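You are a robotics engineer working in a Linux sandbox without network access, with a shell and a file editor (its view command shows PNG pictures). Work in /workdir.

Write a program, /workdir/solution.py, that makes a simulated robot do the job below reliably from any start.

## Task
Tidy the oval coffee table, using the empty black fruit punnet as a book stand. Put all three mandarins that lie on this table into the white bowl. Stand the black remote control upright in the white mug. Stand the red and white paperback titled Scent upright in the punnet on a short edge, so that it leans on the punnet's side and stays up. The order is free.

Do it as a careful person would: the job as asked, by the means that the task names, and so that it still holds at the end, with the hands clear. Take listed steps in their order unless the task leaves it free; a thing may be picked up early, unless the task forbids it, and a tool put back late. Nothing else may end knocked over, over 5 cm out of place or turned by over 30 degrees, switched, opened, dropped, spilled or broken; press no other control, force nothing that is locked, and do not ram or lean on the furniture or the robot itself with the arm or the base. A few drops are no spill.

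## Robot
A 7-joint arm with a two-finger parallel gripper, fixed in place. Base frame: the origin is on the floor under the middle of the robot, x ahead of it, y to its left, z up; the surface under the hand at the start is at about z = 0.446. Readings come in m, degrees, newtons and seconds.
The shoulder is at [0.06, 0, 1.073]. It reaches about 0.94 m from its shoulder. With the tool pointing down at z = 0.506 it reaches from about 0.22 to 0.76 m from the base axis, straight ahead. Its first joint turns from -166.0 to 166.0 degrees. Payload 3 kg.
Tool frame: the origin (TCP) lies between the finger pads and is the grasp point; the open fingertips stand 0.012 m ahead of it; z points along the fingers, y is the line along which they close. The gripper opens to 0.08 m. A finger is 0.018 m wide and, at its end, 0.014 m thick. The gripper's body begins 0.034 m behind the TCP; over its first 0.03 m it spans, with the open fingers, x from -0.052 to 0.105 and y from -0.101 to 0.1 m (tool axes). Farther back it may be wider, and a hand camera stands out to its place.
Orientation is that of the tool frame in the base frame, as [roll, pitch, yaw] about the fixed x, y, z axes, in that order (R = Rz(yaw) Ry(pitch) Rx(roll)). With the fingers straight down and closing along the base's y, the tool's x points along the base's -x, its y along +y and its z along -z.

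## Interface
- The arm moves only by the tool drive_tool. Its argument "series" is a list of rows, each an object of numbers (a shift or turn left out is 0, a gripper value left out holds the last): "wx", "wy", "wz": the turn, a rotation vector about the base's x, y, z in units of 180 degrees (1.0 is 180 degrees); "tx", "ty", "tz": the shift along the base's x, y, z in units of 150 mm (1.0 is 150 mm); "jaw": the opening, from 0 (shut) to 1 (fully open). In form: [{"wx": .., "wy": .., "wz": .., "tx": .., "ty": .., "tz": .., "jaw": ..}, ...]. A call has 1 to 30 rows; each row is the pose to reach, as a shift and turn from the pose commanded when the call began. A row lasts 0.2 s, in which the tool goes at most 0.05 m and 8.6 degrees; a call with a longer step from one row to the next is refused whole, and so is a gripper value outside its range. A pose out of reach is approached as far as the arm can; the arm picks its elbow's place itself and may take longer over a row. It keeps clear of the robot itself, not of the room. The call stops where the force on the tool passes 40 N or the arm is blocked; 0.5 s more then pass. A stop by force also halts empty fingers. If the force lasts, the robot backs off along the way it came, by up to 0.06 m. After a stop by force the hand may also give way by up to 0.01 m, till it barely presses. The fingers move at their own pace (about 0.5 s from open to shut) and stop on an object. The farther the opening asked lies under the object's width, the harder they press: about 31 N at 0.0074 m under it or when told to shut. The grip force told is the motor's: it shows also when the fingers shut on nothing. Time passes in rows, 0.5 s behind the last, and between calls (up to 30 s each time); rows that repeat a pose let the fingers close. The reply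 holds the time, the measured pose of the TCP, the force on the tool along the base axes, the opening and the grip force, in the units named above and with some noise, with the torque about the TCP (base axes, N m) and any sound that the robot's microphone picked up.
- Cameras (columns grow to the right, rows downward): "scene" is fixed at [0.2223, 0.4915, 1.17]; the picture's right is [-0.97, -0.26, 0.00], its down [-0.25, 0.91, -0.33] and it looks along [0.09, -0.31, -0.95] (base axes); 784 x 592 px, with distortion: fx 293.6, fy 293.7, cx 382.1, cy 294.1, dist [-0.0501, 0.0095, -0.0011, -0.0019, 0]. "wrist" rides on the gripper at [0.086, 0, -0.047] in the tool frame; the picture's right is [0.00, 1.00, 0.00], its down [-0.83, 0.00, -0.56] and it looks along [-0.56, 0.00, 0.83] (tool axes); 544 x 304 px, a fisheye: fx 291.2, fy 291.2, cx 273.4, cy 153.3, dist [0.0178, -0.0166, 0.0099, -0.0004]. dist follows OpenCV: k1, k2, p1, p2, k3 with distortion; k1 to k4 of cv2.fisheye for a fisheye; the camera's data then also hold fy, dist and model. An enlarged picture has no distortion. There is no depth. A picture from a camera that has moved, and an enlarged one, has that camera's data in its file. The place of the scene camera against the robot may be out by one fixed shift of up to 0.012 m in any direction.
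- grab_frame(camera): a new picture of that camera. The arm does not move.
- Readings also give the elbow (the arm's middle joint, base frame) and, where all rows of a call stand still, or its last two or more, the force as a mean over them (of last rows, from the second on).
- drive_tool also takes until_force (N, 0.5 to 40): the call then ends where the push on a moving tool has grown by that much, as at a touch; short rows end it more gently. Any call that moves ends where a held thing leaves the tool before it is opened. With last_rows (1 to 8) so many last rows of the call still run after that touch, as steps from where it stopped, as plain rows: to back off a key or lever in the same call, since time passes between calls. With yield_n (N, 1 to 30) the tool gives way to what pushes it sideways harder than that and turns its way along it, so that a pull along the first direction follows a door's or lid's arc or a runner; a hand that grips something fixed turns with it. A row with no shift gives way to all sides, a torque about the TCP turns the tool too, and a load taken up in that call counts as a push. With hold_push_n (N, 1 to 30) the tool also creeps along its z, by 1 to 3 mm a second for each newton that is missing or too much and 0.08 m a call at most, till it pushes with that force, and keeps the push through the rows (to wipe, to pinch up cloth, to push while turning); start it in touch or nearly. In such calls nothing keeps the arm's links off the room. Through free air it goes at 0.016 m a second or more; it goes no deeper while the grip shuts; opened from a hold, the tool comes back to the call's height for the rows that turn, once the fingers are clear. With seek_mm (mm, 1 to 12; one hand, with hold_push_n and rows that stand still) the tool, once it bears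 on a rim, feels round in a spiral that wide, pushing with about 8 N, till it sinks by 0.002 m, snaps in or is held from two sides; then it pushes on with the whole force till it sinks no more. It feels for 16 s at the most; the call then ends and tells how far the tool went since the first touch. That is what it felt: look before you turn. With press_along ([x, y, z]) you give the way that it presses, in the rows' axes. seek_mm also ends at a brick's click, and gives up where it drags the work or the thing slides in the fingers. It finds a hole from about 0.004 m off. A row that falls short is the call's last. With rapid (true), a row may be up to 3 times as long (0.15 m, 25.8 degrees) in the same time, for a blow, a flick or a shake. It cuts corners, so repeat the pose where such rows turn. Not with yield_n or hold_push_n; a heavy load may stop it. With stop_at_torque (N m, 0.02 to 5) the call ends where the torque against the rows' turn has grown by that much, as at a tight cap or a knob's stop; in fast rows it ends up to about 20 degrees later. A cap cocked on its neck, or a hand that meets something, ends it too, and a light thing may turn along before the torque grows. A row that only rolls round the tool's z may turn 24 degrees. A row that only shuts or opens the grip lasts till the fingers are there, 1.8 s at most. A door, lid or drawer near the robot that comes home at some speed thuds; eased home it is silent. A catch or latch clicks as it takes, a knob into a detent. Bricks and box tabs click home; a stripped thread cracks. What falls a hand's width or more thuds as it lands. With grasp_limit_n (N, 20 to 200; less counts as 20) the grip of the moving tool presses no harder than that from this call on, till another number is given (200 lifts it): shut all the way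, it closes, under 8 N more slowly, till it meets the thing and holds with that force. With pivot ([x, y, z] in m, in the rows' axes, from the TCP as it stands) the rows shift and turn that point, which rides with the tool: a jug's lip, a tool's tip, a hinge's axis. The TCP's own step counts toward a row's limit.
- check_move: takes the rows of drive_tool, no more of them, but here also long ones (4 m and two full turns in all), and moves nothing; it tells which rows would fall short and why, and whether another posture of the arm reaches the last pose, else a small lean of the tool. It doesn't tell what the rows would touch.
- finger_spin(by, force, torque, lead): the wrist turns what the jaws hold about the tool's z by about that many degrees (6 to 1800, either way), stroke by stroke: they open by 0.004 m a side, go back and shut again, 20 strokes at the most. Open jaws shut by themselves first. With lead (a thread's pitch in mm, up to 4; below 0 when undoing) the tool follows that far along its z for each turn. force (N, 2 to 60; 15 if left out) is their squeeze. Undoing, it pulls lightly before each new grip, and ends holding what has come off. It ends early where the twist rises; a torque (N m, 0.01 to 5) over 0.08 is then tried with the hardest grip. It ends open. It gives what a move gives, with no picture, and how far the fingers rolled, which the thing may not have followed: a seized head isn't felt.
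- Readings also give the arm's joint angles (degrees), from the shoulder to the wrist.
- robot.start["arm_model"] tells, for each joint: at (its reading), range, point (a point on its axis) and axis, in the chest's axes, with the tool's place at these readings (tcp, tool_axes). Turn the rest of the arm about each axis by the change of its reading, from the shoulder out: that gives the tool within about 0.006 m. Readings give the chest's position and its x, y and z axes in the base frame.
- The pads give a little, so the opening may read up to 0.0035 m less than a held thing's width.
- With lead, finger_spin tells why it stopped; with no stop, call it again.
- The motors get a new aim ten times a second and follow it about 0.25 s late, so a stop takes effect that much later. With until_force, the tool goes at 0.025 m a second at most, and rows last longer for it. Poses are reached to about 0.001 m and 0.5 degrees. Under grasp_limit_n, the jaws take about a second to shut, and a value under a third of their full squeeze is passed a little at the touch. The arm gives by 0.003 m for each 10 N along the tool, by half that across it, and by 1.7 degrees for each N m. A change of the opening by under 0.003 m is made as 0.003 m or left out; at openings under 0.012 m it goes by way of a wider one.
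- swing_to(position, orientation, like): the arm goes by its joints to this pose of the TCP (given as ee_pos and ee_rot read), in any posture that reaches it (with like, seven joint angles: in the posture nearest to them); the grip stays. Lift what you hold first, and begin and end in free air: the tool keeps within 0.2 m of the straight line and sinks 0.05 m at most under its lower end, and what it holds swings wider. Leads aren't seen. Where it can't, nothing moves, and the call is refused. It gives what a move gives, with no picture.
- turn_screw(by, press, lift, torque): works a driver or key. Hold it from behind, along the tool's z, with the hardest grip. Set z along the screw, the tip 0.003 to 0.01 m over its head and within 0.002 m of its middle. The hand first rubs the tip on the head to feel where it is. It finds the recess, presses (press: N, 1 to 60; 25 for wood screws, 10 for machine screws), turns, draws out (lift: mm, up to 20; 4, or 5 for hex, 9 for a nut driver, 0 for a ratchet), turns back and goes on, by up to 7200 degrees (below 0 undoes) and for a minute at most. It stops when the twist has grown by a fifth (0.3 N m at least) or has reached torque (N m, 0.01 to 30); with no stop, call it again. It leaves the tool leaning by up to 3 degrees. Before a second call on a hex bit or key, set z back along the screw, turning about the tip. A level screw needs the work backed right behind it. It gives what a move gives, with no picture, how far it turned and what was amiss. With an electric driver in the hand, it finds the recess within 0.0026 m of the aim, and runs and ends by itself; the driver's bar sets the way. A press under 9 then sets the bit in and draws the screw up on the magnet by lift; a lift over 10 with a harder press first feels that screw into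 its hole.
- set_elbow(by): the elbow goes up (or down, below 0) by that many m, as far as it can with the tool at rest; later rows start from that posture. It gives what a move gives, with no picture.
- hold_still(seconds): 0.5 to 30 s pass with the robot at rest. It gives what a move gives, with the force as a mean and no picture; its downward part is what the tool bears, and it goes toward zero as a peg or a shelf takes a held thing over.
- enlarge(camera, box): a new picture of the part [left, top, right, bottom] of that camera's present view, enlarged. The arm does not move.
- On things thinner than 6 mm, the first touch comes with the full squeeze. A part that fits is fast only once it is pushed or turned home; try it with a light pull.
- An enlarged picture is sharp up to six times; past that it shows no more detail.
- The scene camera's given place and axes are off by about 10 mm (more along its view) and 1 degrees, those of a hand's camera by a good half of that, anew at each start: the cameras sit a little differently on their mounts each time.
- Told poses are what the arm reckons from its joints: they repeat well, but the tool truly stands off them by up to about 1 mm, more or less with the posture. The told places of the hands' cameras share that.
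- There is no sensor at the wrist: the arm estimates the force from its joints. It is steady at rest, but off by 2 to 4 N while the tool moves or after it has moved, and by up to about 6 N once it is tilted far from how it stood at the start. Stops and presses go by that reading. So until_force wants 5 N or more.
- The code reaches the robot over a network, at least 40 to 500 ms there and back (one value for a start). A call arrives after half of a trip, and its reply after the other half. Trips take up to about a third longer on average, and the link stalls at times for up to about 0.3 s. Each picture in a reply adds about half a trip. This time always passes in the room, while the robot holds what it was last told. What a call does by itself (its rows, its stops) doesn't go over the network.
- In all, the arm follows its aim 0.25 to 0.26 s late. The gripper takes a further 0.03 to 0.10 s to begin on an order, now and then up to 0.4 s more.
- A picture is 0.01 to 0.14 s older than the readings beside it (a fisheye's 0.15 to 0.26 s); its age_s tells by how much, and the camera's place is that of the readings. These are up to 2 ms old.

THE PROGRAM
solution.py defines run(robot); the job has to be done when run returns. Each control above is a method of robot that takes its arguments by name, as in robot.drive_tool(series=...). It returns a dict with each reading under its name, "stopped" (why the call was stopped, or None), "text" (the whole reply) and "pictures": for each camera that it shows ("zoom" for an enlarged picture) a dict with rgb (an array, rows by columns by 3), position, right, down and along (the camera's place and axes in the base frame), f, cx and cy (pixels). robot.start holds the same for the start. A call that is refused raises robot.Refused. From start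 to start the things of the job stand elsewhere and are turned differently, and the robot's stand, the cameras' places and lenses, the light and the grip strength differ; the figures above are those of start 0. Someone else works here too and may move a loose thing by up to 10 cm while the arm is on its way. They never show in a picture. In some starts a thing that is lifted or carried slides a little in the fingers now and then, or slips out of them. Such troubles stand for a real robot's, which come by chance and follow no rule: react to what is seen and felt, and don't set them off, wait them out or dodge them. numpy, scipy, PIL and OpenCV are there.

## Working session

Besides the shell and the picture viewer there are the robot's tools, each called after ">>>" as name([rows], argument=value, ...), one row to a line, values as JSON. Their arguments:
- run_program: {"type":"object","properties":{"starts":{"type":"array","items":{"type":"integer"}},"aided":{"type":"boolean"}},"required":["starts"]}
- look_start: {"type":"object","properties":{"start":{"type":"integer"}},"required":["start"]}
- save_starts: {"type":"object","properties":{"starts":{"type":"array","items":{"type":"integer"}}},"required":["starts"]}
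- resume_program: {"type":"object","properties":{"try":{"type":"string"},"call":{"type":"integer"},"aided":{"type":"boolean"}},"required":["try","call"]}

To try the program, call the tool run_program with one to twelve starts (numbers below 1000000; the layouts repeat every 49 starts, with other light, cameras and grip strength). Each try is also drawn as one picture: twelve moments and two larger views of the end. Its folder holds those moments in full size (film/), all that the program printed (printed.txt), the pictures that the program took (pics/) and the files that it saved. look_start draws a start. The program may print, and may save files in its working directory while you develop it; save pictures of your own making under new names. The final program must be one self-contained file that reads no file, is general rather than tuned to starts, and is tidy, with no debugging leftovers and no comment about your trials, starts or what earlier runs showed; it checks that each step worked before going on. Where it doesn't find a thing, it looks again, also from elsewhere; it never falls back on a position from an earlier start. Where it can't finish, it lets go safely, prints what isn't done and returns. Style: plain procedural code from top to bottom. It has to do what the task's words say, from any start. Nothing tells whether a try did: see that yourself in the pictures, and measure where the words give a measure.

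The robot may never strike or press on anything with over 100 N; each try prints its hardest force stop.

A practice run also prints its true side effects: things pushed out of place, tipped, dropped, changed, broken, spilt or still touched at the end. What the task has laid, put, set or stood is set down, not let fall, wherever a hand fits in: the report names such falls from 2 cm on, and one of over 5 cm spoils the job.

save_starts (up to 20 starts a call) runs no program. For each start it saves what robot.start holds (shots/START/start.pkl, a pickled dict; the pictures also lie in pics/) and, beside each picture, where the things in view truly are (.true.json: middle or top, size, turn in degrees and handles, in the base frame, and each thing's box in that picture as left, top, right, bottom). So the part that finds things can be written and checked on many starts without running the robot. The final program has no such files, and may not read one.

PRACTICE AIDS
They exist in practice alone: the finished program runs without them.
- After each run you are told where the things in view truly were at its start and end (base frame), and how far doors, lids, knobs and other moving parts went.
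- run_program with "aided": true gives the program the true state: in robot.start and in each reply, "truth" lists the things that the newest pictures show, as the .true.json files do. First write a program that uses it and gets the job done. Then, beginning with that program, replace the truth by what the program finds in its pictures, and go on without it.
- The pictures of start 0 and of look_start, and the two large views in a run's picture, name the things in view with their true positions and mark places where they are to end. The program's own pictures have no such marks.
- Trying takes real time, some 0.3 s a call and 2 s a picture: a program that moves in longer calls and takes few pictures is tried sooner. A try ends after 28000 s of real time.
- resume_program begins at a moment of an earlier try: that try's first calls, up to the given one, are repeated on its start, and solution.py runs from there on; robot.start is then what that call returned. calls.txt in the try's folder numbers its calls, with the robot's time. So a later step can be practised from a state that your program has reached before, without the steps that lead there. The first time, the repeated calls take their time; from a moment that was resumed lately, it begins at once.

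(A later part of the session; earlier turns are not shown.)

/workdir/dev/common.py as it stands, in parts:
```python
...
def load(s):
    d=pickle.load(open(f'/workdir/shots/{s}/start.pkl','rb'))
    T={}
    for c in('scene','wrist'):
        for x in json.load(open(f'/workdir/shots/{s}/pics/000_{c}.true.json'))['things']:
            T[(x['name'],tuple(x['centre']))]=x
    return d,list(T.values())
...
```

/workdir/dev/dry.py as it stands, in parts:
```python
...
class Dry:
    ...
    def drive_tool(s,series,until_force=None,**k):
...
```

```bash
cd /workdir && sed -n 420,610p src/60_handle.py; cat src/70_run.py; cat dev/aidlook.py dev/wrap.py dev/mka.sh
```

```text
def rake_ways(job, name, held):
    """Ways to roll a mandarin along with the flat of the remote's free end."""
    end, pitch, moves = held
    place = job["things"][name][0]
    ways = []
    for (course, far), front, lean, aside in product(moves, (0, np.pi), (0, 12), (0, -20, 20, -40, 40, -60, 60)):
        foot = place - unit(course) * (MANDARIN + HALF["remote"][2] + 0.008)
        frame = standing("remote", foot, course + front, end)
        frame = swung(frame, foot + UP * 0.018, unit(course) * np.radians(aside))
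        frame = swung(frame, place + UP * MANDARIN, unit(course + np.pi / 2) * np.radians(lean))
        frame = raised(frame, place[2] + 0.004 - frame[0][2] + np.abs(frame[1][2]) @ HALF["remote"])
        behind = joined(frame, remote_grip(end, pitch))
        rolled = [(behind[0] + unit(course) * (far + 0.008) * share, behind[1]) for share in (0.5, 1)]
        ways.append((8 * far + lean / 20 + abs(aside) / 40,
                     [raised(behind, 0.08), raised(behind, 0.045), behind, *rolled, raised(rolled[1], 0.07)],
                     (course, front, lean, aside)))
    return ways


def rake_mandarin(job, name):
    """Bring a mandarin that the fingers can't get at into their reach, with the remote to lengthen them."""
    moves = rake_moves(job, name)
    pick = pick_remote(job, name, rake_ways, moves)
    if not pick:
        return
    plan = close_in(job, name, rake_ways, (*pick["note"], moves), REMOTE_WIDTH, pick["load"])
    if plan and drive(job, plan["poses"][:2], 0.08):
        ease_to(job, *plan["poses"][2:5])
        drive(job, [raised(job["aim"], 0.07)], 0.06)
        job["things"][name] = job["things"][name][0] + (job["aim"][0] - plan["poses"][2][0]) * (1, 1, 0), 0.0
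    put_back(job, pick, 2, REMOTE_WIDTH, pick["load"])


# ---------------------------------------------------------------- book and punnet

def book_grip(end, side, aside, skew):
    """A grip on the covers by one short edge, that far aside of its middle, pointing along the book but for the skew."""
    ahead = np.pi * (end > 0) + np.radians(skew)
    return end * np.array([HALF["book"][0] - BITE, aside, 0]), tool_axes(ahead + side * np.pi / 2, np.pi / 2, ahead)


def punnet_ways(job, name, held):
    place, yaw = job["things"][name]
    ways = []
    for wall, front in product((-np.pi / 2, np.pi / 2), (0, np.pi)):
        side = unit(yaw + wall)
        foot = place + UP * PUNNET_FLOOR + side * BOOK_FOOT
        pose = joined(standing("book", foot, yaw + wall + front, held[0]), book_grip(*held))
        leaning = swung(pose, foot + side * HALF["book"][2], np.cross(UP, side) * BOOK_LEAN)
        ways.append((0.3 * (front == 0) + 2 * beyond_edge(job["table"], foot + side * 0.2),
                     [raised(pose, PUNNET_RIM + 0.025), raised(pose, 0.05), pose, leaning, backed(leaning, 0.07)], (wall, front)))
    return ways


def book_grips(job):
    """The grips in which the book can be stood in the punnet, each with its cost."""
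    corner = HALF["book"][1] - BITE
    bites = [(0, skew) for skew in (0, -14, 14)] + [(way * corner, way * skew) for way in (-1, 1) for skew in range(0, 100, 14)]
    grips = []
    for end, side, bite in product((1, -1), (1, -1), bites):
        held = end, side, *bite
        plan = choose(job, punnet_ways(job, "punnet", held), hand_balls(0.05), obstacles(job, "box", "book"))
        if plan:
            grips.append((plan["cost"] + (end < 0) + 8 * abs(bite[0]), held))
    return grips


def scoop_ways(job, name, grips):
    """Ways to get a finger under the part that overhangs, raise the book on its far edge and stand it up."""
    place, yaw = job["things"][name]
    frame = lying(name, place, yaw)
    corners = place + np.array(list(product((-1, 1), (-1, 1), (0,)))) * HALF[name] @ frame[1].T
    ways = []
    for cost, held in grips:
        flat = joined(frame, book_grip(*held))
        ahead, below = flat[1][:, 2], flat[0] - UP * HALF[name][2]
        hinge = np.cross(UP, ahead)
        room = beyond_edge(job["table"], below + ahead * 0.007 + np.outer((-0.009, 0.009), hinge)).min()
        if room < 0.01:
            continue
        near, far = below - ahead * BITE, below + ahead * ((corners - below) @ ahead).max()
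        for pitch in np.radians((20, 28, 36)):
            lifted = swung(flat, far, hinge * pitch)
            under = swung(flat, near, hinge * pitch)[0] + turn(hinge * pitch) @ UP * 0.014, lifted[1]
            back = under[0] - ahead * 0.05, under[1]
            hover = backed(swung(flat, near, hinge * np.radians(55)), 0.16)
            lifts = [raised(swung(flat, far, hinge * angle), 0.012) for angle in np.linspace(pitch, np.pi / 2, 5)]
            ways.append((cost + 2 * pitch + 80 * max(0.022 - room, 0),
                         [hover, back, under, lifted, *lifts, raised(lifts[-1], 0.05)], (held, pitch)))
    return ways


def shove_path(job, lie, leg):
    """Places and yaws of the book on a push: (edge, skew, bend) so far, or till its middle is that near the table's edge."""
    (quarter, skew, bend), far, margin = leg
    yaws = lie[1] + bend * np.arange(0, far, 0.002)
    places = lie[0] + np.cumsum(unit(yaws + np.radians(90 * quarter + skew)) * 0.002, 0)
    end = np.argmax(np.append(beyond_edge(job["table"], places) > -margin, True))
    return places[:end], yaws[:end]


def shove_ways(job, name, leg):
    """Ways to push the book with both fingertips against one of its edges."""
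    quarter, skew, bend = leg[0]
    places, yaws = shove_path(job, job["things"][name], leg)
    if len(places) < 2:
        return []
    frames = [lying(name, places[i], yaws[i]) for i in np.linspace(0, len(places) - 1, 7).astype(int)]
    normal, (depth, width) = quarter * np.pi / 2, np.roll(HALF[name][:2], quarter)
    ways = []
    for facing, tilt, aside in product((0, np.pi), (0, -15, 15, -28, 30), (0, -0.016, 0.016)):
        along = aside - depth * np.tan(np.radians(skew)) - 0.008 * bend
        if abs(along) < width - 0.046:
            axes = tool_axes(normal + facing, np.radians(tilt), normal)
            tips = unit(normal + np.pi / 2) * along - unit(normal) * (depth + 0.009) - axes[:, 2] * 0.008, axes
            tips = raised(tips, 0.005 - HALF[name][2] - lowest_tip(tips, 0))
            begin = joined(frames[0], (tips[0] - unit(normal) * 0.015, axes))
            hover = backed(joined(frames[0], (-unit(normal) * 0.03, axes)), 0.2)
            ways.append((abs(tilt) / 25 + 25 * abs(aside),
                         [hover, backed(begin, 0.04), begin] + [joined(frame, tips) for frame in frames], (facing, tilt, aside)))
    return ways


def shoves(job, lie, stops):
    """Clear pushes (cost, where the book then lies, leg) for each of these stops (cost, length, margin)."""
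    found = []
    for style, (cost, far, margin) in product(product(range(4), (0, -10, 10, -20, 20), (0, -4, 4)), stops):
        places, yaws = shove_path(job, lie, (style, far, margin))
        at_edge = len(places) < far / 0.002 - 1
        if len(places) > 2 and at_edge == (margin < 0.06):
            gap = slide_gaps(job, "book", places[::5], yaws[::5])
            if gap.min() > min(gap[0], 0.012) - 0.002:
                cost += abs(style[1]) / 25 + abs(style[2]) / 10 + 0.004 * len(places)
                found.append((cost, (places[-1], yaws[-1]), (style, far, margin)))
    return found


def shove_book(job, grips):
    """Push the book till it overhangs the table where it can be grasped, or first to a place from where that works."""
    overhangs = [(0, 0.3, 0.056), (0.2, 0.3, 0.047), (0.8, 0.3, 0.039)]
    detours = [(0, far, 0.065) for far in (0.07, 0.16)]
    for stops in (overhangs, detours):
        goals = [goal for goal in shoves(job, job["things"]["book"], stops)
                 if choose(job, shove_ways(job, "book", goal[2]), hand_balls(0.07), obstacles(job, "book"))]
        if stops is detours:
            goals = [(cost + then[0], then[1], leg) for cost, lie, leg in goals for then in shoves(job, lie, overhangs[1:2])[::2]]
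        calls = job["reply"]
        plan = close_in_to_slide(job, "book", goals, shove_ways, scoop_ways, grips, 0.07)
        if plan:
            poses = plan["poses"]
            drive(job, poses[:2]) and ease_to(job, poses[2]) and drive(job, poses[3:], 0.025, until_force=2 * GUARD)
            back = job["aim"][0] + unit(heading(poses[-3][0] - poses[-1][0])) * 0.008, job["aim"][1]
            drive(job, [back, backed(back, 0.02)], 0.04) and drive(job, [backed(back, 0.07)])
        if job["reply"] is not calls:
            return


def book_to_punnet(job):
    grips = book_grips(job)
    if not choose(job, scoop_ways(job, "book", grips), hand_balls(0.055), obstacles(job, "book")):
        return shove_book(job, grips)
    pick = close_in(job, "book", scoop_ways, grips, 0.055)
    if not pick:
        return
    poses, held, width = pick["poses"], pick["note"][0], 2 * HALF["book"][2]
    steps = [between(*poses[2:4], share) + (0.055 - 0.033 * share,) for share in np.linspace(0, 1, 13)[1:]]
    if drive(job, poses[:2]) and ease_to(job, poses[2]) and drive(job, steps, 0.04):
        set_jaws(job, 0, 200)
    if not holds(job, width):
        drive(job, [poses[2] + (0.055,), poses[1]], 0.04) and drive(job, poses[:1])
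        return
    del job["things"]["book"]
    load = flat_balls("book", book_grip(*held))
    plan = drive(job, poses[4:], 0.1) and close_in(job, "punnet", punnet_ways, held, width, load, ["box"])
    if plan and drive(job, plan["poses"][:1]):
        feel_down(job, plan["poses"][2], 0.012)
        higher = job["pose"][0][2] - plan["poses"][2][0][2]
        if higher < 0.025:
            drive(job, [raised(plan["poses"][3], higher)], 0.03)
            for opening in (0.021, 0.028):
                set_jaws(job, opening)
            return withdraw(job, 0.05)
        drive(job, plan["poses"][:1], 0.06)
    put_back(job, pick, 3, width, load)


# ---------------------------------------------------------------- the job

def next_steps(job):
    """What is still to do, in the order in which it is best tried."""
    things, loose = job["things"], loose_mandarins(job)
    steps = []
    shift = bowl_too_far(job) if loose else 0
    if shift and len(loose) == 3:
        steps.append((pull_bowl, shift + 0.004))
    else:
        loose.sort(key=lambda name: np.linalg.norm(things[name][0] - things["bowl"][0]))
        steps += [(mandarin_to_bowl, name) for name in loose]
    for name in loose:
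        if not choose(job, mandarin_ways(job, name, None), hand_balls(0.066), obstacles(job, name)):
            steps += [(hook_mandarin, name)] + [(rake_mandarin, name)] * ("remote" in things)
    if not loose and np.linalg.norm(job.get("bowl home", things["bowl"][0]) - things["bowl"][0]) > 0.03:
        steps.append((push_bowl_back,))
    steps += [(step,) for name, step in (("remote", remote_to_mug), ("book", book_to_punnet)) if name in things]
    return steps


def run(robot):
    job = dict(robot=robot, arm=build_arm(robot.start), things={})
    note_reply(job, robot.start)
    first_survey(job)
    for _ in range(14):
        steps = next_steps(job)
        before = job["reply"]
        for step, *details in steps:
            print("STEP", step.__name__, details, job["reply"]["time"])
            step(job, *details)
            if job["reply"] is not before:
                break
        else:
            break
        survey(job)
    print("LEFT", [step[0].__name__ for step in next_steps(job)], loose_mandarins(job))


import pickle
np.set_printoptions(precision=3,suppress=True,linewidth=170)
OUTLINE=np.array([1.0, 1.0, 1.0, 1.0, 1.0, 1.0, 1.0, 1.0, 1.0, 1.0, 0.999, 0.998, 0.997, 0.996, 0.996, 0.997, 0.997, 0.997, 0.997, 0.998, 0.999, 1.001, 1.003, 1.006, 1.008, 1.009, 1.007, 1.004, 1.0, 0.996, 0.993, 0.991, 0.99, 0.989, 0.989, 0.988, 0.987, 0.986, 0.985, 0.983, 0.98, 0.978, 0.977, 0.977, 0.976, 0.976, 0.976, 0.975, 0.975, 0.976, 0.976, 0.977, 0.977, 0.978, 0.979, 0.981, 0.984, 0.988, 0.993, 0.997, 0.999, 1.0, 1.0, 1.0, 1.0, 1.0, 1.0, 1.0, 1.0, 1.0, 1.0, 1.0, 1.0, 1.0, 1.0, 1.0, 1.0, 1.0, 1.0, 1.0, 1.0, 1.001, 1.003, 1.009, 1.021, 1.036, 1.047, 1.05, 1.048, 1.043, 1.038, 1.033, 1.029, 1.026, 1.024, 1.02, 1.016, 1.009, 1.002, 0.995, 0.989, 0.982, 0.976, 0.971, 0.968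, 0.967, 0.968, 0.97, 0.973, 0.977, 0.981, 0.985, 0.99, 0.994, 0.998, 1.003, 1.007, 1.012, 1.017, 1.022, 1.027, 1.032, 1.037, 1.042, 1.046, 1.049, 1.051, 1.052, 1.051, 1.049, 1.046, 1.043, 1.039, 1.036, 1.034, 1.031, 1.027, 1.02, 1.011, 1.005, 1.001, 1.0, 1.0, 1.0])
LOG=[]
def view_pose(target,distance,facing,lean):
    axes=tool_axes(facing,lean-np.radians(34),facing); along=unit(facing)*np.sin(lean)-UP*np.cos(lean)
    return target-along*distance-axes@np.array([0.086,0,-0.047]),axes
def shot(job,tag,load=NOTHING):
    note_reply(job,job['robot'].hold_still(seconds=0.5),job['aim'])
    r=job['robot'].enlarge(camera='wrist',box=[0,0,544,304]) if len(load)>1 else job['robot'].grab_frame(camera='wrist')
    T=[x for x in r['truth'] if 'button' not in x['name']]
    LOG.append(dict(tag=tag,pic=list(r['pictures'].values())[-1],pose=job['pose'],opening=job['opening'],truth=T,load=load,time=job['reply']['time'],things=dict(job['things'])))
    if type(job['robot']).__name__!='Dry': pickle.dump([{k:v for k,v in e.items() if k not in('pic','scene')} for e in LOG],open('log.pkl','wb'))
    return T
def set_things(job,T):
    th=job['things']; z=job['table']['place'][2]
    for x in T:
        n=x['name']; c=np.array(x['centre']); y=np.radians(x['yaw']); foot=np.array([c[0],c[1],z])
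        if n=='rice bowl': th['bowl']=foot,y
        if n=='mug': th['mug']=foot-unit(y)*0.0155,y
        if n=='fruit punnet': th['punnet']=foot+UP*CAKE_BOX,y
        if n=='television remote' and job.get('held')!='remote':
            th.pop('remote',0); th.pop('upright remote',0)
            if x['tilt']<20 or x['tilt']>160: th['remote']=foot,y+np.pi/2
            else: th['upright remote']=th['mug'] if 'mug' in th else (foot,0)
        if n=='paperback' and job.get('held')!='book':
            th.pop('book',0); th.pop('upright book',0)
            if x['tilt']<20 or x['tilt']>160: th['book']=foot,y+np.pi
            else: th['upright book']=foot+UP*CAKE_BOX,th['punnet'][1]
def first_survey(job):
    T=[x for x in job['robot'].start['truth'] if 'yaw' in x]; p=[x for x in T if x['name']=='fruit punnet'][0]; c=np.array(p['centre']); z=c[2]-0.086; a=np.radians(p['yaw']+71)
    f=lambda u,v: np.array([c[0],c[1],z])+unit(a)*u+unit(a+np.pi/2)*v
    real=dict(place=f(0.495,0.038),yaw=a+0.08,half=np.array([0.585,0.29]),bulge=OUTLINE); S=job['arm']['shoulder']
    LOG.append(dict(tag='start',pic=job['robot'].start['pictures']['wrist'],scene=job['robot'].start['pictures']['scene'],table=real,truth=T,pose=job['pose'],opening=job['opening'],load=NOTHING,time=0))
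    drive(job,[raised(job['aim'],0.98-job['pose'][0][2])],0.2); az=outward(job,job['pose'][0])
    job['table']=dict(place=UP*0.9,yaw=0,half=np.array([2.,2.]),bulge=OUTLINE)
    for d,fc in ((-30,0),(-10,-60),(10,60),(30,0)):
        b=choose(job,[(0,[view_pose(np.array([S[0],S[1],0.45])+unit(az+np.radians(d))*0.56,0.63,az+np.radians(d+fc),np.radians(15))],0)],hand_balls(0.08),[])
        if b and travel(job,b['joints'][0],[]): shot(job,'rough')
    job['far']=real
    overview(job,(0.38,0.12,-0.14,-0.4),'first')
    job['table']=real
    job['things'].update(box=(f(0.021,-0.031),np.radians(p['yaw']+4)),bottle=(f(0.68,0.175),0),vase=(f(0.82,0.02),0),tulips=(f(0.83,0.045),0))
    set_things(job,T); update(job,T)
def overview(job,us,tag):
    t=job['far']; T={}
    for u in us:
        target=t['place']+unit(t['yaw'])*u+unit(t['yaw']+np.pi/2)*0.04
        b=choose(job,[(k,[view_pose(target,0.62,t['yaw']+np.pi/2,np.radians(8+8*k))],0) for k in range(3)],hand_balls(0.08),obstacles(job),0.03)
        if b and travel(job,b['joints'][0],obstacles(job)): T.update({(x['name'],tuple(np.round(x['centre'],2))):x for x in shot(job,tag)})
        else: print('  no overview',u,bool(b))
    return list(T.values())
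def update(job,T):
    th=job['things']
    for n in [n for n in th if n.startswith('mandarin')]: del th[n]
    for i,x in enumerate([x for x in T if x['name']=='mandarin']): th['mandarin %d'%i]=np.array(x['centre'])-UP*0.0205,0.0
def survey(job):
    if abs(job['opening']-0.08)>0.002: set_jaws(job,0.08)
    us=(0.1,-0.25) if (job['pose'][0]-job['table']['place'])@unit(job['table']['yaw'])>-0.07 else (-0.25,0.1)
    T=overview(job,us,'over'); set_things(job,T); update(job,T); th=job['things']; z=job['table']['place'][2]
    print('   state',{n[-1]:((th[n][0]-th['bowl'][0]+UP*0.0205)*1000).round().astype(int).tolist() for n in th if n.startswith('mand')},[(x['name'][-6:],x['centre'][:2],x['yaw'],x['tilt']) for x in T if x['name'] in('television remote','paperback','rice bowl')])
def look_at(job,name,load=NOTHING):
    T=shot(job,name,load); th=job['things']
    if name.startswith('mandarin'):
        M=[np.array(x['centre'])-UP*0.0205 for x in T if x['name']=='mandarin']
        if not M: return False
        th[name]=min(M,key=lambda p:np.linalg.norm(p-th[name][0])),0.0; return True
    full=dict(bowl='rice bowl',mug='mug',remote='television remote',book='paperback',punnet='fruit punnet')[name]
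    if load is not NOTHING:
        for x in T:
            q=(np.array(x['centre'])-job['pose'][0])@job['pose'][1]
            if x['name'] in('mandarin','television remote','paperback') and np.linalg.norm(q)<0.1: print('   in hand',x['name'],(q*1000).round(),x['tilt'],x['foot_top_z'],job['opening'])
    X=[x for x in T if x['name']==full]; set_things(job,X)
    if not X: print('  not in view',name)
    return name in th


import sys as _sys, time as _time
_run,_close_in=run,close_in
def close_in(job,name,ways,*a,**k):
    p=_close_in(job,name,ways,*a,**k)
    if type(job['robot']).__name__!='Dry': print('  ~',name,ways.__name__,p and (str(p['note']).replace('np.float64',''),'c%.2f slack %.2f room %.3f gap %.3f'%(p['cost'],p['slack'],p['room'],p['gap'])))
    return p
class _Logged:
    def __init__(s,r): s.r=r; s.start=r.start; s.Refused=r.Refused; s.n=0
    def __getattr__(s,n):
        def f(**k):
            r=getattr(s.r,n)(**k); s.n+=1
            if n in('drive_tool','swing_to'):
                st=r['stopped']
                print('   #%d'%s.n,n[:5],r['time'],len(k.get('series',[])),k.get('until_force',''),r['ee_pos'],'F',r['ft_force'],'o',r['opening'],'q',np.round(r['joint angles']).astype(int).tolist(),'like %s'%np.round(k['like']).astype(int).tolist() if 'like' in k and np.abs(np.array(k['like'])-r['joint angles']).max()>8 else '','STOP '+st[:100] if st else '')
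            return r
        return f
def run(robot):
    if type(robot).__name__=='Dry': return _run(robot)
    out=_sys.stdout; _sys.stdout=open('log.txt','w',buffering=1)
    try: _run(_Logged(robot))
    finally: _sys.stdout=out; print(' '.join(l.split()[1][:4] if l.startswith('STEP') else l.strip() for l in open('log.txt') if not l.startswith(' '))[-400:],'cpu %d'%_time.process_time())
#!/bin/bash
cd /workdir; cat src/00_head.py src/10_arm.py src/20_plan.py src/30_move.py dev/aidlook.py src/60_handle.py src/70_run.py $1 dev/wrap.py > solution.py
```

```bash
cd /workdir && cat dev/dry.py dev/dbg.py dev/keep.py dev/lg.sh dev/common.py dev/cal.py; ls data runs | head -80
```

```text
# kinematic stand-in for the robot with crude attach rules
import sys,runpy,time,io,contextlib,traceback; sys.path.insert(0,'/workdir/dev')
from common import *
from scipy.spatial.transform import Rotation as Rot
M=runpy.run_path('/workdir/solution.py'); UP=M['UP']; turn=M['turn']; unit=M['unit']
class Dry:
    class Refused(Exception): pass
    def __init__(s,n):
        d,T=load(n); T=[x for x in T if x['name'] in('mandarin','rice bowl','mug','television remote','paperback','fruit punnet')]
        s.T=[dict(name=x['name'],p=np.array(x['centre']),R=turn(UP*np.radians(x['yaw']))) for x in T]; s.z=get(T,'fruit punnet')[0]['centre'][2]-0.086
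        s.arm=M['build_arm'](d); s.arm['range']=np.radians(d['arm_model']['range']); s.q=np.radians([d['joint angles']]); s.o=0.08; s.held=None; s.t=0; s.d=d; s.aim=s.pose(); s.start=s.rep(); s.bad=0
    def pose(s): p,R=M['forward'](s.arm,s.q)[:2]; return p[0],R[0]
    def rep(s,stop=None):
        p,R=s.pose(); T=[dict(name=x['name'],centre=x['p'].round(3).tolist(),yaw=round(np.degrees(np.arctan2(x['R'][1,0],x['R'][0,0]))),tilt=round(np.degrees(np.arccos(np.clip(x['R'][2,2],-1,1)))),foot_top_z=0) for x in s.T]
        return dict(s.d,truth=T,time=round(s.t),stopped=stop,ee_pos=p.round(4).tolist(),ee_rot=Rot.from_matrix(R).as_euler('xyz',True).tolist(),opening=s.o,**{'joint angles':np.degrees(s.q[0]).tolist()})
    def follow(s):
        if s.held: x,g,w=s.held; x['p'],x['R']=M['joined'](s.pose(),g)
    def attach(s,x,w): p,R=s.pose(); s.held=x,((x['p']-p)@R,R.T@x['R']),w
    def swing_to(s,position,orientation,like): s.q=np.radians([like]); s.follow(); s.t+=1.7; s.aim=s.pose(); return s.rep()
    def drive_tool(s,series,until_force=None,**k):
        if s.held and s.held[2]==0: s.held=None
        p0,R0=s.aim; s.t+=0.5+0.2*len(series); X=lambda n:[x for x in s.T if x['name']==n]
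        for r in series:
            g=lambda *a:np.array([r.get(x,0) for x in a]); old=s.pose(); s.aim=p0+g('tx','ty','tz')*0.15,turn(g('wx','wy','wz')*np.pi)@R0
            s.q,e=M['inverse'](s.arm,s.q,*s.aim,10); p,R=s.pose(); s.follow()
            if e[0]>0.003: print('  SHORT',e); s.aim=s.pose(); return s.rep('short')
            want=r.get('jaw',-1)*0.08; bk=X('paperback')[0]; bw=X('rice bowl')[0]
            if s.held and s.held[2]==0:
                bk['p'][2]=s.z+0.008
                if M['lowest_tip']((p,R),s.o)>s.z+0.018: s.held=None
            if want>=0:
                if s.held and s.held[2] and want>s.held[2]:
                    x=s.held[0]; s.held=None
                    if x['name']=='mandarin': off=np.linalg.norm((x['p']-bw['p'])[:2]); z=s.z+(np.interp(off,*M['BOWL_SEAT']) if off<0.04 else 0.0205); print('   fall',round((x['p'][2]-z)*1000)); x['p'][2]=z; x['in']=off<0.04
                if not s.held and want==0:
                    for x in s.T:
                        d=np.linalg.norm(x['p']-p); n=x['name']
                        if n=='mandarin' and d<0.012: s.attach(x,0.043)
                        if n=='television remote' and d<0.072 and abs((x['p']-p)@R[:,1])<0.017: s.attach(x,0.044)
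                        if n=='rice bowl' and d<0.1 and s.o<0.02 and not s.held: v=(x['p']-p)[:2]; x['p'][:2]=p[:2]+v/np.linalg.norm(v)*0.055; s.attach(x,0.003)
                        if n=='paperback' and d<0.15 and abs(R[2,1])>0.6:
                            n_=-unit(M['heading'](R[:,2])); x['p'],x['R']=M['swung']((x['p'],x['R']),x['p']-n_*(np.abs(n_@x['R'])@[0.0935,0.064,0])-UP*0.008,np.cross(n_,UP)*np.arccos(abs(R[2,1]))); s.attach(x,0.016)
                s.o=max(want,s.held[2] if s.held else 0)
            if not s.held and until_force==16 and abs(s.o-0.07)<1e-4:
                q=np.abs((p+R[:,2]*0.008-bk['p'])@bk['R'])
                if q[0]<0.0935+0.0095 and q[1]<0.064+0.0095: s.attach(bk,0)
            if until_force==M['TOUCH']:
                if s.held and s.held[0]['p'][2]<s.z+(0.0905 if s.held[2]>0.03 else 0.1395): s.aim=s.pose(); return s.rep('as much as was asked')
            if not s.held and s.o>0.079 and until_force==16:
                for x in X('mandarin'):
                    if np.linalg.norm(x['p']-p)<0.06: x['p'][:2]+=(p-old[0])[:2]*0.7
            if s.held and s.held[2]==0.044:
                r_=s.held[0]; tip=r_['p']+r_['R'][:,1]*0.07*np.sign(-r_['R'][2,1])
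                for x in X('mandarin'):
                    if np.linalg.norm(x['p']-tip)<0.034: x['p'][:2]+=(p-old[0])[:2]
            if not s.held and abs(s.o-0.05)<1e-4 and p[2]<s.z+0.055 and until_force and 0.04<np.linalg.norm((bw['p']-p)[:2])<0.068+0.031*(abs(R[2,1])>0.1):
                for x in [bw]+[x for x in X('mandarin') if x.get('in')]: x['p'][:2]+=(p-old[0])[:2]
        return s.rep()
    def grab_frame(s,**k): return s.rep()
    enlarge=hold_still=grab_frame
if __name__=='__main__':
    quiet=sys.argv[1]=='-q'
    for n in sys.argv[1+quiet:]:
        t=time.time(); b=io.StringIO(); r=Dry(int(n))
        with contextlib.redirect_stdout(b if quiet else sys.stdout):
            try: M['run'](r)
            except Exception as e: print('EXC',traceback.format_exc()[-600:])
        L=b.getvalue().splitlines()
        print(n,'%.0fs'%(time.time()-t),'T%d'%r.t,' '.join(l.split()[1][:4]+l.split()[1][-1] if l.startswith('STEP') else l.split()[1] if 'fall' in l else l.strip() for l in L if not l.startswith(('   state','   in hand'))),flush=True)
import sys; sys.path.insert(0,'/workdir/dev')
from dry import *
G=M['run'].__globals__
def setup(n):
    r=Dry(n); job=dict(robot=r,arm=M['build_arm'](r.start),things={}); M['note_reply'](job,r.start); M['first_survey'](job); return r,job
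def plot(job,label=''):
    t=job['table']; im=np.full((330,520,3),255,np.uint8); R=turn(UP*t['yaw'])
    def px(p): q=(np.asarray(p)-t['place'])@R; return np.int32(np.stack([260-q[...,0]*400,150+q[...,1]*400],-1))
    cv2.polylines(im,[px(M['edge_points'](t)[0])],True,(0,0,0))
    S=job['arm']['shoulder']
    for r in (0.69,): cv2.polylines(im,[px(S+unit(M['ROUND'])*r)],True,(0,180,0))
    for x,y,yaw,hx,hy,rad,lo,hi in M['obstacles'](job):
        u=unit(M['ROUND']); P=(np.sign(u+1e-9)*[hx,hy,0]+u*rad)@turn(UP*yaw).T+[x,y,0]
        cv2.polylines(im,[px(P)],True,(0,0,255) if hi-t['place'][2]>0.2 else (200,80,0))
    cv2.putText(im,str(label),(5,20),0,0.7,(0,0,0),2); return im[::-1,::-1] if 0 else im
def trace():
    oc=G['close_in']
    def ci(job,name,ways,*a,**k):
        p=oc(job,name,ways,*a,**k); print('  close_in',name,ways.__name__,p and (p['note'],'c%.2f slack %.2f room %.3f gap %.3f'%(p['cost'],p['slack'],p['room'],p['gap']))); return p
    G['close_in']=ci
# merge each run's log with its pictures into data/
import glob,os,pickle,json,numpy as np
os.makedirs('/workdir/data',exist_ok=True)
for d in sorted(glob.glob('/workdir/runs/*')):
    out='/workdir/data/'+os.path.basename(d)+'.pkl'
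    if os.path.exists(out) or not os.path.exists(d+'/log.pkl') or not os.path.exists(d+'/pics'): continue
    L=pickle.load(open(d+'/log.pkl','rb')); F=sorted(f[:-4] for f in glob.glob(d+'/pics/*.png'))
    def rd(b):
        p=json.load(open(b+'.json'))
        for k in('position','right','down','along'): p[k]=np.array(p[k])
        p['png']=open(b+'.png','rb').read(); p['file']=os.path.basename(b); return p
    L[0]['scene']=rd(F[0]); F=F[1:]
    if len(F)!=len(L): print('mismatch',d,len(F),len(L))
    for e,f in zip(L,F): e['pic']=rd(f)
    pickle.dump(L,open(out,'wb')); print(out,len(L))
#!/bin/bash
# lg.sh RUN PATTERN NTH LINES
f=$(ls -d /workdir/runs/*$1* | tail -1)/log.txt; n=$(grep -n "$2" $f | sed -n "${3}p" | cut -d: -f1)
sed -n "$n,+$4p" $f | sed -e "s/stopped in row/row/; s/the push on the tool grew/push/; s/(the readings.*//; s/, /,/g; s/  */ /g; s/np.float64//g" | cut -c1-${5:-170}
import json,pickle,numpy as np,cv2
def load(s):
    d=pickle.load(open(f'/workdir/shots/{s}/start.pkl','rb'))
    T={}
    for c in('scene','wrist'):
        for x in json.load(open(f'/workdir/shots/{s}/pics/000_{c}.true.json'))['things']:
            T[(x['name'],tuple(x['centre']))]=x
    return d,list(T.values())
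def get(T,n): return [x for x in T if x['name']==n]
def project(p,P):
    P=np.asarray(P,float); Q=P-p['position']
    x=Q@p['right'];y=Q@p['down'];z=Q@p['along']
    k=p.get('dist'); fy=p.get('fy',p['f'])
    if k is None: a,b=x/z,y/z
    elif p['model']=='fisheye':
        r=np.hypot(x,y)+1e-12; t=np.arctan2(r,z); t2=t*t
        td=t*(1+t2*(k[0]+t2*(k[1]+t2*(k[2]+t2*k[3])))); a=x/r*td;b=y/r*td
    else:
        a=x/z;b=y/z;r2=a*a+b*b; g=1+r2*(k[0]+r2*(k[1]+r2*k[4]))
        a,b=a*g+2*k[2]*a*b+k[3]*(r2+2*a*a),b*g+k[2]*(r2+2*b*b)+2*k[3]*a*b
        a=np.where((z>0)&(r2<4),a,1e4)
    return np.stack([p['f']*a+p['cx'],fy*b+p['cy']],-1)
def mont(ims,n):
    h=max(i.shape[0] for i in ims); w=max(i.shape[1] for i in ims)
    ims=[cv2.copyMakeBorder(i,0,h-i.shape[0],0,w-i.shape[1],cv2.BORDER_CONSTANT) for i in ims]
    while len(ims)%n: ims.append(np.zeros_like(ims[0]))
    return np.vstack([np.hstack(ims[i:i+n]) for i in range(0,len(ims),n)])
def rays(p,uv):
    uv=np.asarray(uv,float).reshape(-1,1,2); K=np.array([[p['f'],0,p['cx']],[0,p.get('fy',p['f']),p['cy']],[0,0,1]])
    if p.get('dist') is None: n=cv2.undistortPoints(uv,K,None)
    elif p['model']=='fisheye': n=cv2.fisheye.undistortPoints(uv,K,np.array(p['dist']))
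    else: n=cv2.undistortPoints(uv,K,np.array(p['dist']))
    n=n.reshape(-1,2); return n[:,:1]*p['right']+n[:,1:]*p['down']+p['along']
def onplane(p,uv,z):
    d=rays(p,uv); return p['position']+d*((z-p['position'][2])/d[:,2:])
def loadpic(base):
    p=json.load(open(base+'.json'))
    for k in('position','right','down','along'): p[k]=np.array(p[k])
    p['rgb']=cv2.imread(base+'.png')[:,:,::-1].copy(); return p
import sys,pickle,time,itertools; sys.path.insert(0,'/workdir/dev')
from common import *
from scipy.optimize import least_squares
from scipy.spatial.transform import Rotation
turn=lambda v:Rotation.from_rotvec(v).as_matrix()
def mkview(p):
    K=np.array([[p['f'],0,p['cx']],[0,p['fy'],p['cy']],[0,0,1]]); N=np.array([[p['f'],0,399.5],[0,p['f'],259.5],[0,0,1]])
    m=cv2.fisheye.initUndistortRectifyMap(K,np.array(p['dist']),np.eye(3),N,(800,520),cv2.CV_32FC1)
    rgb=cv2.remap(p['rgb'],*m,cv2.INTER_CUBIC); mask=np.zeros(p['rgb'].shape[:2],np.uint8); mask[3:-3,3:-3]=255; mask[225:,60:190]=0; mask[225:,360:490]=0
    return dict(rgb=rgb,mask=cv2.remap(mask,*m,cv2.INTER_NEAREST),K=N,pos=np.array(p['position']),A=np.array([p['right'],p['down'],p['along']]).T)
def feats(v):
    g=np.log(v['rgb'].astype(np.float32).mean(2)+12); ok=(v['rgb'].max(2)>0).astype(np.float32)
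    g=g-cv2.GaussianBlur(g*ok,(0,0),10)/np.maximum(cv2.GaussianBlur(ok,(0,0),10),1e-3)
    g=(128+120*np.tanh(g*4)*ok).astype(np.uint8)
    k,d=cv2.SIFT_create(2500,contrastThreshold=0.02,enable_precise_upscale=True).detectAndCompute(g,cv2.erode(v['mask'],np.ones((7,7))))
    r=np.array([(*x.pt,1) for x in k])@np.linalg.inv(v['K']).T
    return r/np.linalg.norm(r,axis=1,keepdims=True),d
def calib(V):
    F=[feats(v) for v in V]; M=[]
    for i,j in itertools.combinations(range(len(V)),2):
        if np.linalg.norm(V[i]['pos']-V[j]['pos'])<0.05: continue
        M+=[(i,j,*F[i][0][a.queryIdx],*F[j][0][a.trainIdx]) for a,b in cv2.BFMatcher().knnMatch(F[i][1],F[j][1],k=2) if a.distance<0.75*b.distance]
    M=np.array(M); P=np.array([v['pos'] for v in V]); A=np.array([v['A'] for v in V])
    def rr(x,M):
        out=[]
        for n,r in ((M[:,0].astype(int),M[:,2:5]),(M[:,1].astype(int),M[:,5:])):
            out+=[(P+A@x[:3])[n],np.einsum('nij,nj->ni',(A@turn(x[3:6]))[n],r)]
        return out
    def tri(x,M):
        p,a,q,b=rr(x,M); n=np.cross(a,b); s=(n*n).sum(1); t=(np.cross(q-p,b)*n).sum(1)/s; u=(np.cross(q-p,a)*n).sum(1)/s
        return ((q-p)*n).sum(1)/np.sqrt(s)/np.hypot(t,u),(p+a*t[:,None]+q+b*u[:,None])/2,np.minimum(t,u)
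    x=np.zeros(6); e,X,t=tri(x,M); n0=len(M); M=M[(abs(e)<0.03)&(t>0.15)&(X[:,2]>-0.1)]
    for sc in (0.005,0.001):
        x=least_squares(lambda x:np.r_[tri(x,M)[0],x[:3]*0.1,x[3:]*0.05],x,loss='cauchy',f_scale=sc).x
    e,X,t=tri(x,M); good=abs(e)<0.003; zs=np.arange(0.40,0.50,0.001); z=zs[np.argmax(np.exp(-((X[good,2][:,None]-zs)/0.003)**2).sum(0))]
    on=good&(abs(X[:,2]-z)<0.006); z0=np.median(X[on,2])
    def res(y):
        p,a,q,b=rr(y,M[on]); t=(y[6]-p[:,2])/a[:,2]; u=(y[6]-q[:,2])/b[:,2]
        return np.r_[((p+a*t[:,None]-q-b*u[:,None])[:,:2]/np.hypot(t,u)[:,None]).ravel(),tri(y,M[good&~on])[0]]
    y=least_squares(res,np.r_[x,z0],loss='cauchy',f_scale=0.001).x
    return x,z0,y,(n0,len(M),good.sum(),on.sum(),np.median(abs(e[good]))*291),X[good]
if __name__=='__main__':
  np.set_printoptions(precision=2,suppress=True,linewidth=170)
  for s in (1,2,3,4):
    d=pickle.load(open(f'/workdir/runs/015_start{s}/survey.pkl','rb')); V=[mkview(l['pic']) for l in d['log']]
    for nm,sel in (('3',V[1:4]),('high',V[1:6]),('all',V[1:])):
        t=time.time(); x,z0,y,st,X=calib(sel); print(s,nm,x[:3]*1000,np.degrees(x[3:]),'%.1f'%((z0-d['z'])*1000),'|',y[:3]*1000,np.degrees(y[3:6]),'%.1f'%((y[6]-d['z'])*1000),np.array(st),'%.1fs'%(time.time()-t))
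data:
020_start108.pkl
020_start164.pkl
020_start216.pkl
020_start24.pkl
020_start271.pkl
020_start55.pkl

runs:
004_start0
005_start0
006_start37
007_start24
008_start42
009_start28
010_start12
011_start12
012_start12
013_start12
014_start12
015_start1
015_start2
015_start3
015_start4
016_start12
017_start12
018_start24
018_start3
018_start4
018_start41
019_start1
019_start22
019_start24
019_start42
020_start108
020_start164
020_start216
020_start24
020_start271
020_start55
```

```bash
cd /workdir && ls runs/020_start24; grep -n "refused" runs/020_start24/log.txt | head; grep -n "STEP" runs/020_start24/log.txt; sed -n 1,60p runs/020_start24/calls.txt | cut -c1-200 | head -70
```

```text
calls.txt
film
film.png
log.pkl
log.txt
pics
printed.txt
solution.py
12:STEP mandarin_to_bowl ['mandarin 1'] 45.2
34:STEP mandarin_to_bowl ['mandarin 0'] 97.2
36:STEP mandarin_to_bowl ['mandarin 2'] 97.2
60:STEP mandarin_to_bowl ['mandarin 0'] 156.2
62:STEP hook_mandarin ['mandarin 0'] 156.2
64:STEP rake_mandarin ['mandarin 0'] 156.2
81:STEP mandarin_to_bowl ['mandarin 0'] 205.1
83:STEP hook_mandarin ['mandarin 0'] 205.1
85:STEP rake_mandarin ['mandarin 0'] 205.1
120:STEP mandarin_to_bowl ['mandarin 0'] 288.6
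143:STEP remote_to_mug [] 338.5
159:STEP remote_to_mug [] 371.4
176:STEP remote_to_mug [] 407.2
192:STEP remote_to_mug [] 440.0
208:STEP remote_to_mug [] 475.2
224:STEP remote_to_mug [] 508.1
240:STEP remote_to_mug [] 542.5
256:STEP remote_to_mug [] 576.6
272:STEP remote_to_mug [] 610.3
1 1.4 s drive_tool
2 4.2 s swing_to
3 5.7 s hold_still
4 6.5 s grab_frame
5 10.0 s swing_to
6 11.5 s hold_still
7 12.2 s grab_frame
8 14.9 s swing_to
9 17.4 s swing_to
10 19.0 s hold_still
11 19.5 s grab_frame
12 22.2 s swing_to
13 23.7 s hold_still
14 24.4 s grab_frame
15 27.4 s swing_to
16 29.4 s swing_to
17 31.1 s hold_still
18 31.5 s grab_frame
19 34.4 s swing_to
20 35.9 s hold_still
21 36.5 s grab_frame
22 38.8 s swing_to
23 40.2 s hold_still
24 40.8 s grab_frame
25 43.5 s swing_to
26 45.2 s hold_still
27 45.8 s grab_frame
28 51.4 s drive_tool
29 53.7 s swing_to
30 55.7 s swing_to
31 57.2 s hold_still
32 57.8 s grab_frame
33 59.9 s drive_tool
34 62.5 s drive_tool
35 65.0 s drive_tool
36 67.0 s drive_tool
37 70.7 s swing_to
38 72.3 s hold_still
39 72.8 s grab_frame
40 76.4 s drive_tool
41 79.1 s drive_tool
42 80.7 s drive_tool
43 82.8 s drive_tool
44 84.9 s drive_tool
45 86.5 s drive_tool
46 88.6 s swing_to
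47 90.7 s swing_to
48 92.2 s hold_still
49 92.7 s grab_frame
50 95.6 s swing_to
51 97.2 s hold_still
52 97.7 s grab_frame
53 105.8 s drive_tool
54 107.9 s swing_to
55 110.0 s swing_to
56 112.0 s swing_to
57 113.7 s hold_still
58 114.2 s grab_frame
59 116.2 s drive_tool
60 118.8 s drive_tool
```

```bash
cd /workdir && python -c "
import pickle
d=pickle.load(open('shots/24/start.pkl','rb'))
print({k:v for k,v in d.items() if k not in('pictures',)})
"
```

```text
{'stopped': None, 'text': 'time: 0.0\nee_pos: [0.4842, -0.0286, 0.8578]\nee_rot: [-179.9, 0.1, 180.0]\nft_force: [0.0, 0.0, 0.0]\nmoment: [0.0, 0.0, 0.0]\nopening: 0.08\ngripper_force: 0.2\njoint angles: [-3.3, 4.2, -0.5, 151.8, -0.1, 23.9, -3.7]\nelbow: [0.1651, -0.0068, 1.3819]\nchest position: [-0.0, 0.0001, 1.0729]\nchest axes: [[1.0, 0.0, 0.0], [0.0, 1.0, 0.0], [0.0, 0.0, 1.0]]', 'time': 0.0, 'ee_pos': [0.4842, -0.0286, 0.8578], 'ee_rot': [-179.9, 0.1, 180.0], 'ft_force': [0.0, 0.0, 0.0], 'moment': [0.0, 0.0, 0.0], 'opening': 0.08, 'gripper_force': 0.2, 'joint angles': [-3.3, 4.2, -0.5, 151.8, -0.1, 23.9, -3.7], 'elbow': [0.1651, -0.0068, 1.3819], 'chest position': [-0.0, 0.0001, 1.0729], 'chest axes': [[1.0, 0.0, 0.0], [0.0, 1.0, 0.0], [0.0, 0.0, 1.0]], 'arm_model': {'at': [-3.33, 4.24, -0.51, 151.82, -0.09, 23.89, -3.72], 'range': [[-164.0, 164.0], [-99.0, 99.0], [-164.0, 164.0], [6.0, 174.0], [-164.0, 164.0], [-33.0, 179.0], [-209.0, 119.0]], 'point': [[0.06, 0.0, 0.0], [0.06, 0.0, 0.0], [0.0833, -0.0014, 0.3151], [0.1654, -0.0069, 0.309], [0.3961, -0.0225, -0.0084], [0.3961, -0.0225, -0.0084], [0.484, -0.0285, -0.1153]], 'axis': [[0.0, 0.0, 1.0], [0.0581, 0.9983, 0.0], [0.0737, -0.0043, 0.9973], [0.0669, 0.9978, -0.0007], [0.405, -0.0278, -0.9139], [0.0655, 0.9979, -0.0013], [0.0009, -0.0013, -1.0]], 'slides':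 [False, False, False, False, False, False, False], 'tcp': [0.4841, -0.0286, -0.2153], 'tool_axes': [[-1.0, 0.0006, -0.0009], [0.0006, 1.0, -0.0013], [0.0009, -0.0013, -1.0]]}}
```

```bash
cd /workdir && sed -n 143,176p runs/020_start24/log.txt | cut -c1-210; cat runs/020_start24/printed.txt | cut -c1-600
```

```text
STEP remote_to_mug [] 338.5
   #165 drive 342.6 2  [0.6189, 0.2209, 0.9892] F [-0.8, 3.6, 0.7] o 0.0658 q [62, 39, -49, 87, 16, 89, -34]  
   #166 swing 345.0 0  [0.501, 0.3238, 0.7789] F [-1.3, 2.9, -0.5] o 0.0658 q [80, 50, -31, 108, -36, 61, -10]  
   #167 swing 347.3 0  [0.2002, 0.2941, 0.5653] F [-0.4, 0.5, -2.4] o 0.0658 q [100, 62, -14, 129, -84, 34, 11]  
  ~ remote remote_ways ('(1, 42)', 'c1.12 slack 0.32 room 0.044 gap 0.018')
   #170 drive 351.1 4  [0.2008, 0.2948, 0.5636] F [-0.5, 0.3, -2.9] o 0.0658 q [99, 62, -14, 129, -84, 34, 11]  
   #171 drive 352.3 20 8 [0.2017, 0.2943, 0.5629] F [-0.7, -0.9, -3.2] o 0.0658 q [99, 62, -14, 128, -84, 34, 11]  
   #172 drive 354.1 2  [0.2009, 0.2947, 0.5631] F [-0.4, -0.6, -3.2] o 0.0 q [99, 62, -14, 128, -84, 34, 11]  
   #173 drive 355.8 2  [0.2009, 0.2947, 0.5631] F [-0.6, -0.7, -3.0] o 0.066 q [99, 62, -14, 128, -84, 34, 11]  
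   #174 drive 357.6 4  [0.1798, 0.2992, 0.5831] F [0.2, -1.0, -4.1] o 0.066 q [100, 58, -12, 132, -81, 36, 9]  
   #175 drive 359.0 2  [0.1507, 0.3059, 0.6104] F [-0.9, -1.5, -1.8] o 0.066 q [102, 52, -9, 135, -76, 39, 6]  
   #176 drive 360.6 2  [0.151, 0.3061, 0.6103] F [-0.9, -1.5, -1.8] o 0.08 q [102, 52, -9, 135, -76, 39, 6]  
   #177 swing 362.7 0  [0.2881, 0.4336, 0.7665] F [-1.2, 2.4, -2.8] o 0.08 q [79, 38, -6, 116, -36, 63, 8]  
   #178 swing 364.9 0  [0.3733, 0.4689, 0.989] F [-1.7, 3.0, 0.1] o 0.08 q [58, 23, -4, 97, 6, 86, 8]  
   #181 swing 370.0 0  [0.618, 0.2212, 0.9886] F [-1.9, 2.1, 1.9] o 0.08 q [31, 29, -8, 88, -5, 88, -20]  
   state {'0': [-26, -15, 50], '1': [10, -17, 27], '2': [-7, 23, 35]} [('e bowl', [0.589, 0.466], 20.0, 0), ('remote', [0.281, 0.276], 77.0, 0), ('erback', [0.455, 0.121], -76.0, 0)]
STEP remote_to_mug [] 371.4
   #184 drive 375.3 2  [0.6188, 0.2201, 0.9889] F [-2.2, 1.9, 1.4] o 0.066 q [31, 29, -8, 88, -5, 88, -20]  
   #185 swing 377.2 0  [0.5591, 0.2615, 0.8397] F [0.1, 3.1, 1.1] o 0.066 q [41, 39, -3, 99, -34, 78, -8]  
   #186 swing 379.1 0  [0.4588, 0.3143, 0.7071] F [-0.7, 1.6, -1.5] o 0.066 q [51, 49, 3, 110, -62, 68, 4]  
   #187 swing 381.9 0  [0.2047, 0.2937, 0.5686] F [0.9, -0.2, -2.7] o 0.066 q [70, 58, 5, 131, -102, 48, 11]  
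  ~ remote remote_ways ('(1, 48)', 'c1.06 slack 0.39 room 0.035 gap 0.026')
   #190 drive 385.5 4  [0.2058, 0.2937, 0.5603] F [0.1, -1.6, -2.3] o 0.066 q [70, 60, 5, 130, -102, 48, 12]  
   #191 drive 387.4 19 8 [0.2059, 0.2937, 0.5604] F [0.0, -1.6, -2.3] o 0.066 q [70, 60, 5, 130, -102, 48, 12]  
   #192 drive 389.8 2  [0.2057, 0.2932, 0.5604] F [-0.3, -1.7, -3.0] o 0.0 q [70, 60, 5, 130, -102, 48, 12]  
   #193 drive 391.5 2  [0.2057, 0.2932, 0.5604] F [-0.3, -1.8, -2.9] o 0.0658 q [70, 60, 5, 130, -102, 48, 12]  
   #194 drive 393.3 4  [0.1865, 0.2978, 0.5825] F [-0.6, -0.5, -2.2] o 0.0658 q [71, 56, 7, 133, -99, 49, 10]  
   #195 drive 394.5 2  [0.1762, 0.2997, 0.594] F [-2.1, -0.1, -3.0] o 0.0658 q [72, 54, 8, 134, -97, 49, 10]  
   #196 drive 396.1 2  [0.1764, 0.2996, 0.5938] F [-2.0, -0.2, -3.2] o 0.0798 q [71, 54, 8, 134, -97, 49, 10]  
   #197 swing 398.4 0  [0.3379, 0.4026, 0.764] F [-0.3, 2.4, -1.8] o 0.0798 q [59, 38, 8, 115, -48, 68, 10]  
   #198 swing 400.8 0  [0.373, 0.4692, 0.9889] F [-1.1, 1.4, 0.3] o 0.0798 q [46, 23, 10, 97, 1, 86, 11]  
   #201 swing 405.8 0  [0.6179, 0.2214, 0.9894] F [-1.3, 2.8, 0.9] o 0.0798 q [22, 29, 3, 88, -10, 88, -17]  
   state {'0': [-26, -15, 50], '1': [10, -17, 27], '2': [-7, 23, 35]} [('e bowl', [0.589, 0.466], 20.0, 0), ('remote', [0.281, 0.276], 77.0, 0), ('erback', [0.455, 0.121], -76.0, 0)]
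STEP remote_to_mug [] 407.2
mand mand mand mand hook rake mand hook rake mand remo remo remo remo remo remo remo remo remo LEFT ['remote_to_mug', 'book_to_punnet'] [] cpu 66
```

View /workdir/runs/020_start24/film.png

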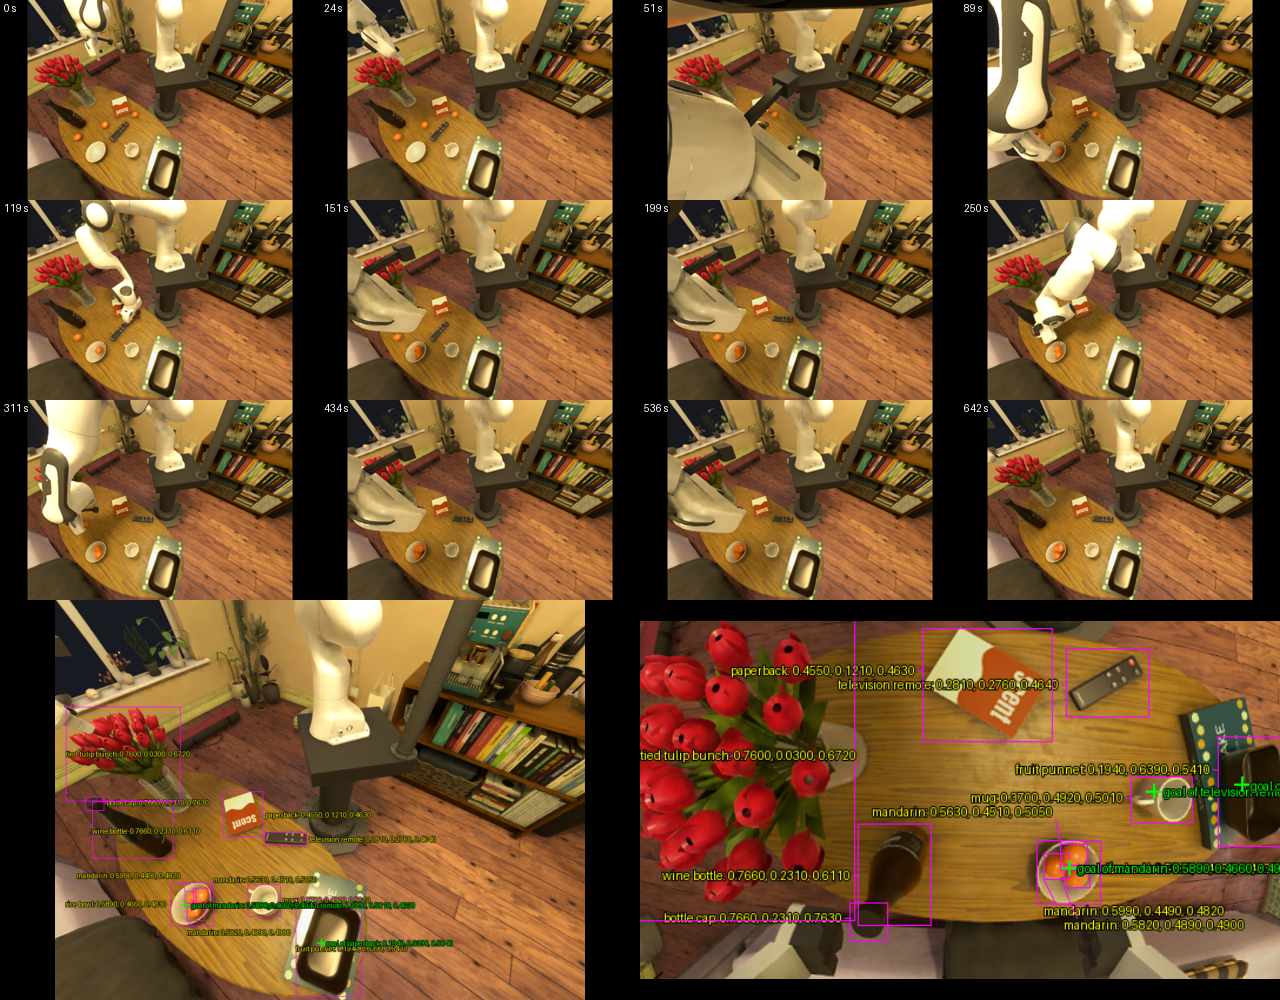

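```bash
cd /workdir && cat > solution.py <<'E'
import numpy as np
def run(robot):
    s=robot.start; print(s['ee_pos'],s['ee_rot'],s['joint angles'])
    rows=[dict(tx=0.04/0.15*k,ty=-0.01/0.15*k,tz=-0.09/0.15*k) for k in (0.1,0.3,0.6,1)]
    r=robot.check_move(series=rows); print({k:v for k,v in r.items() if k!='pictures'})
    r=robot.check_move(series=[dict(tz=0.3),dict(tz=0.6,ty=0.5)]); print({k:v for k,v in r.items() if k!='pictures'})
    r=robot.check_move(series=[dict(tz=0.3),dict(tz=0.6,tx=7)]); print({k:v for k,v in r.items() if k!='pictures'})
    r=robot.drive_tool(series=rows[:3]); print({k:v for k,v in r.items() if k!='pictures'})
E
```

```text
(no output)
```

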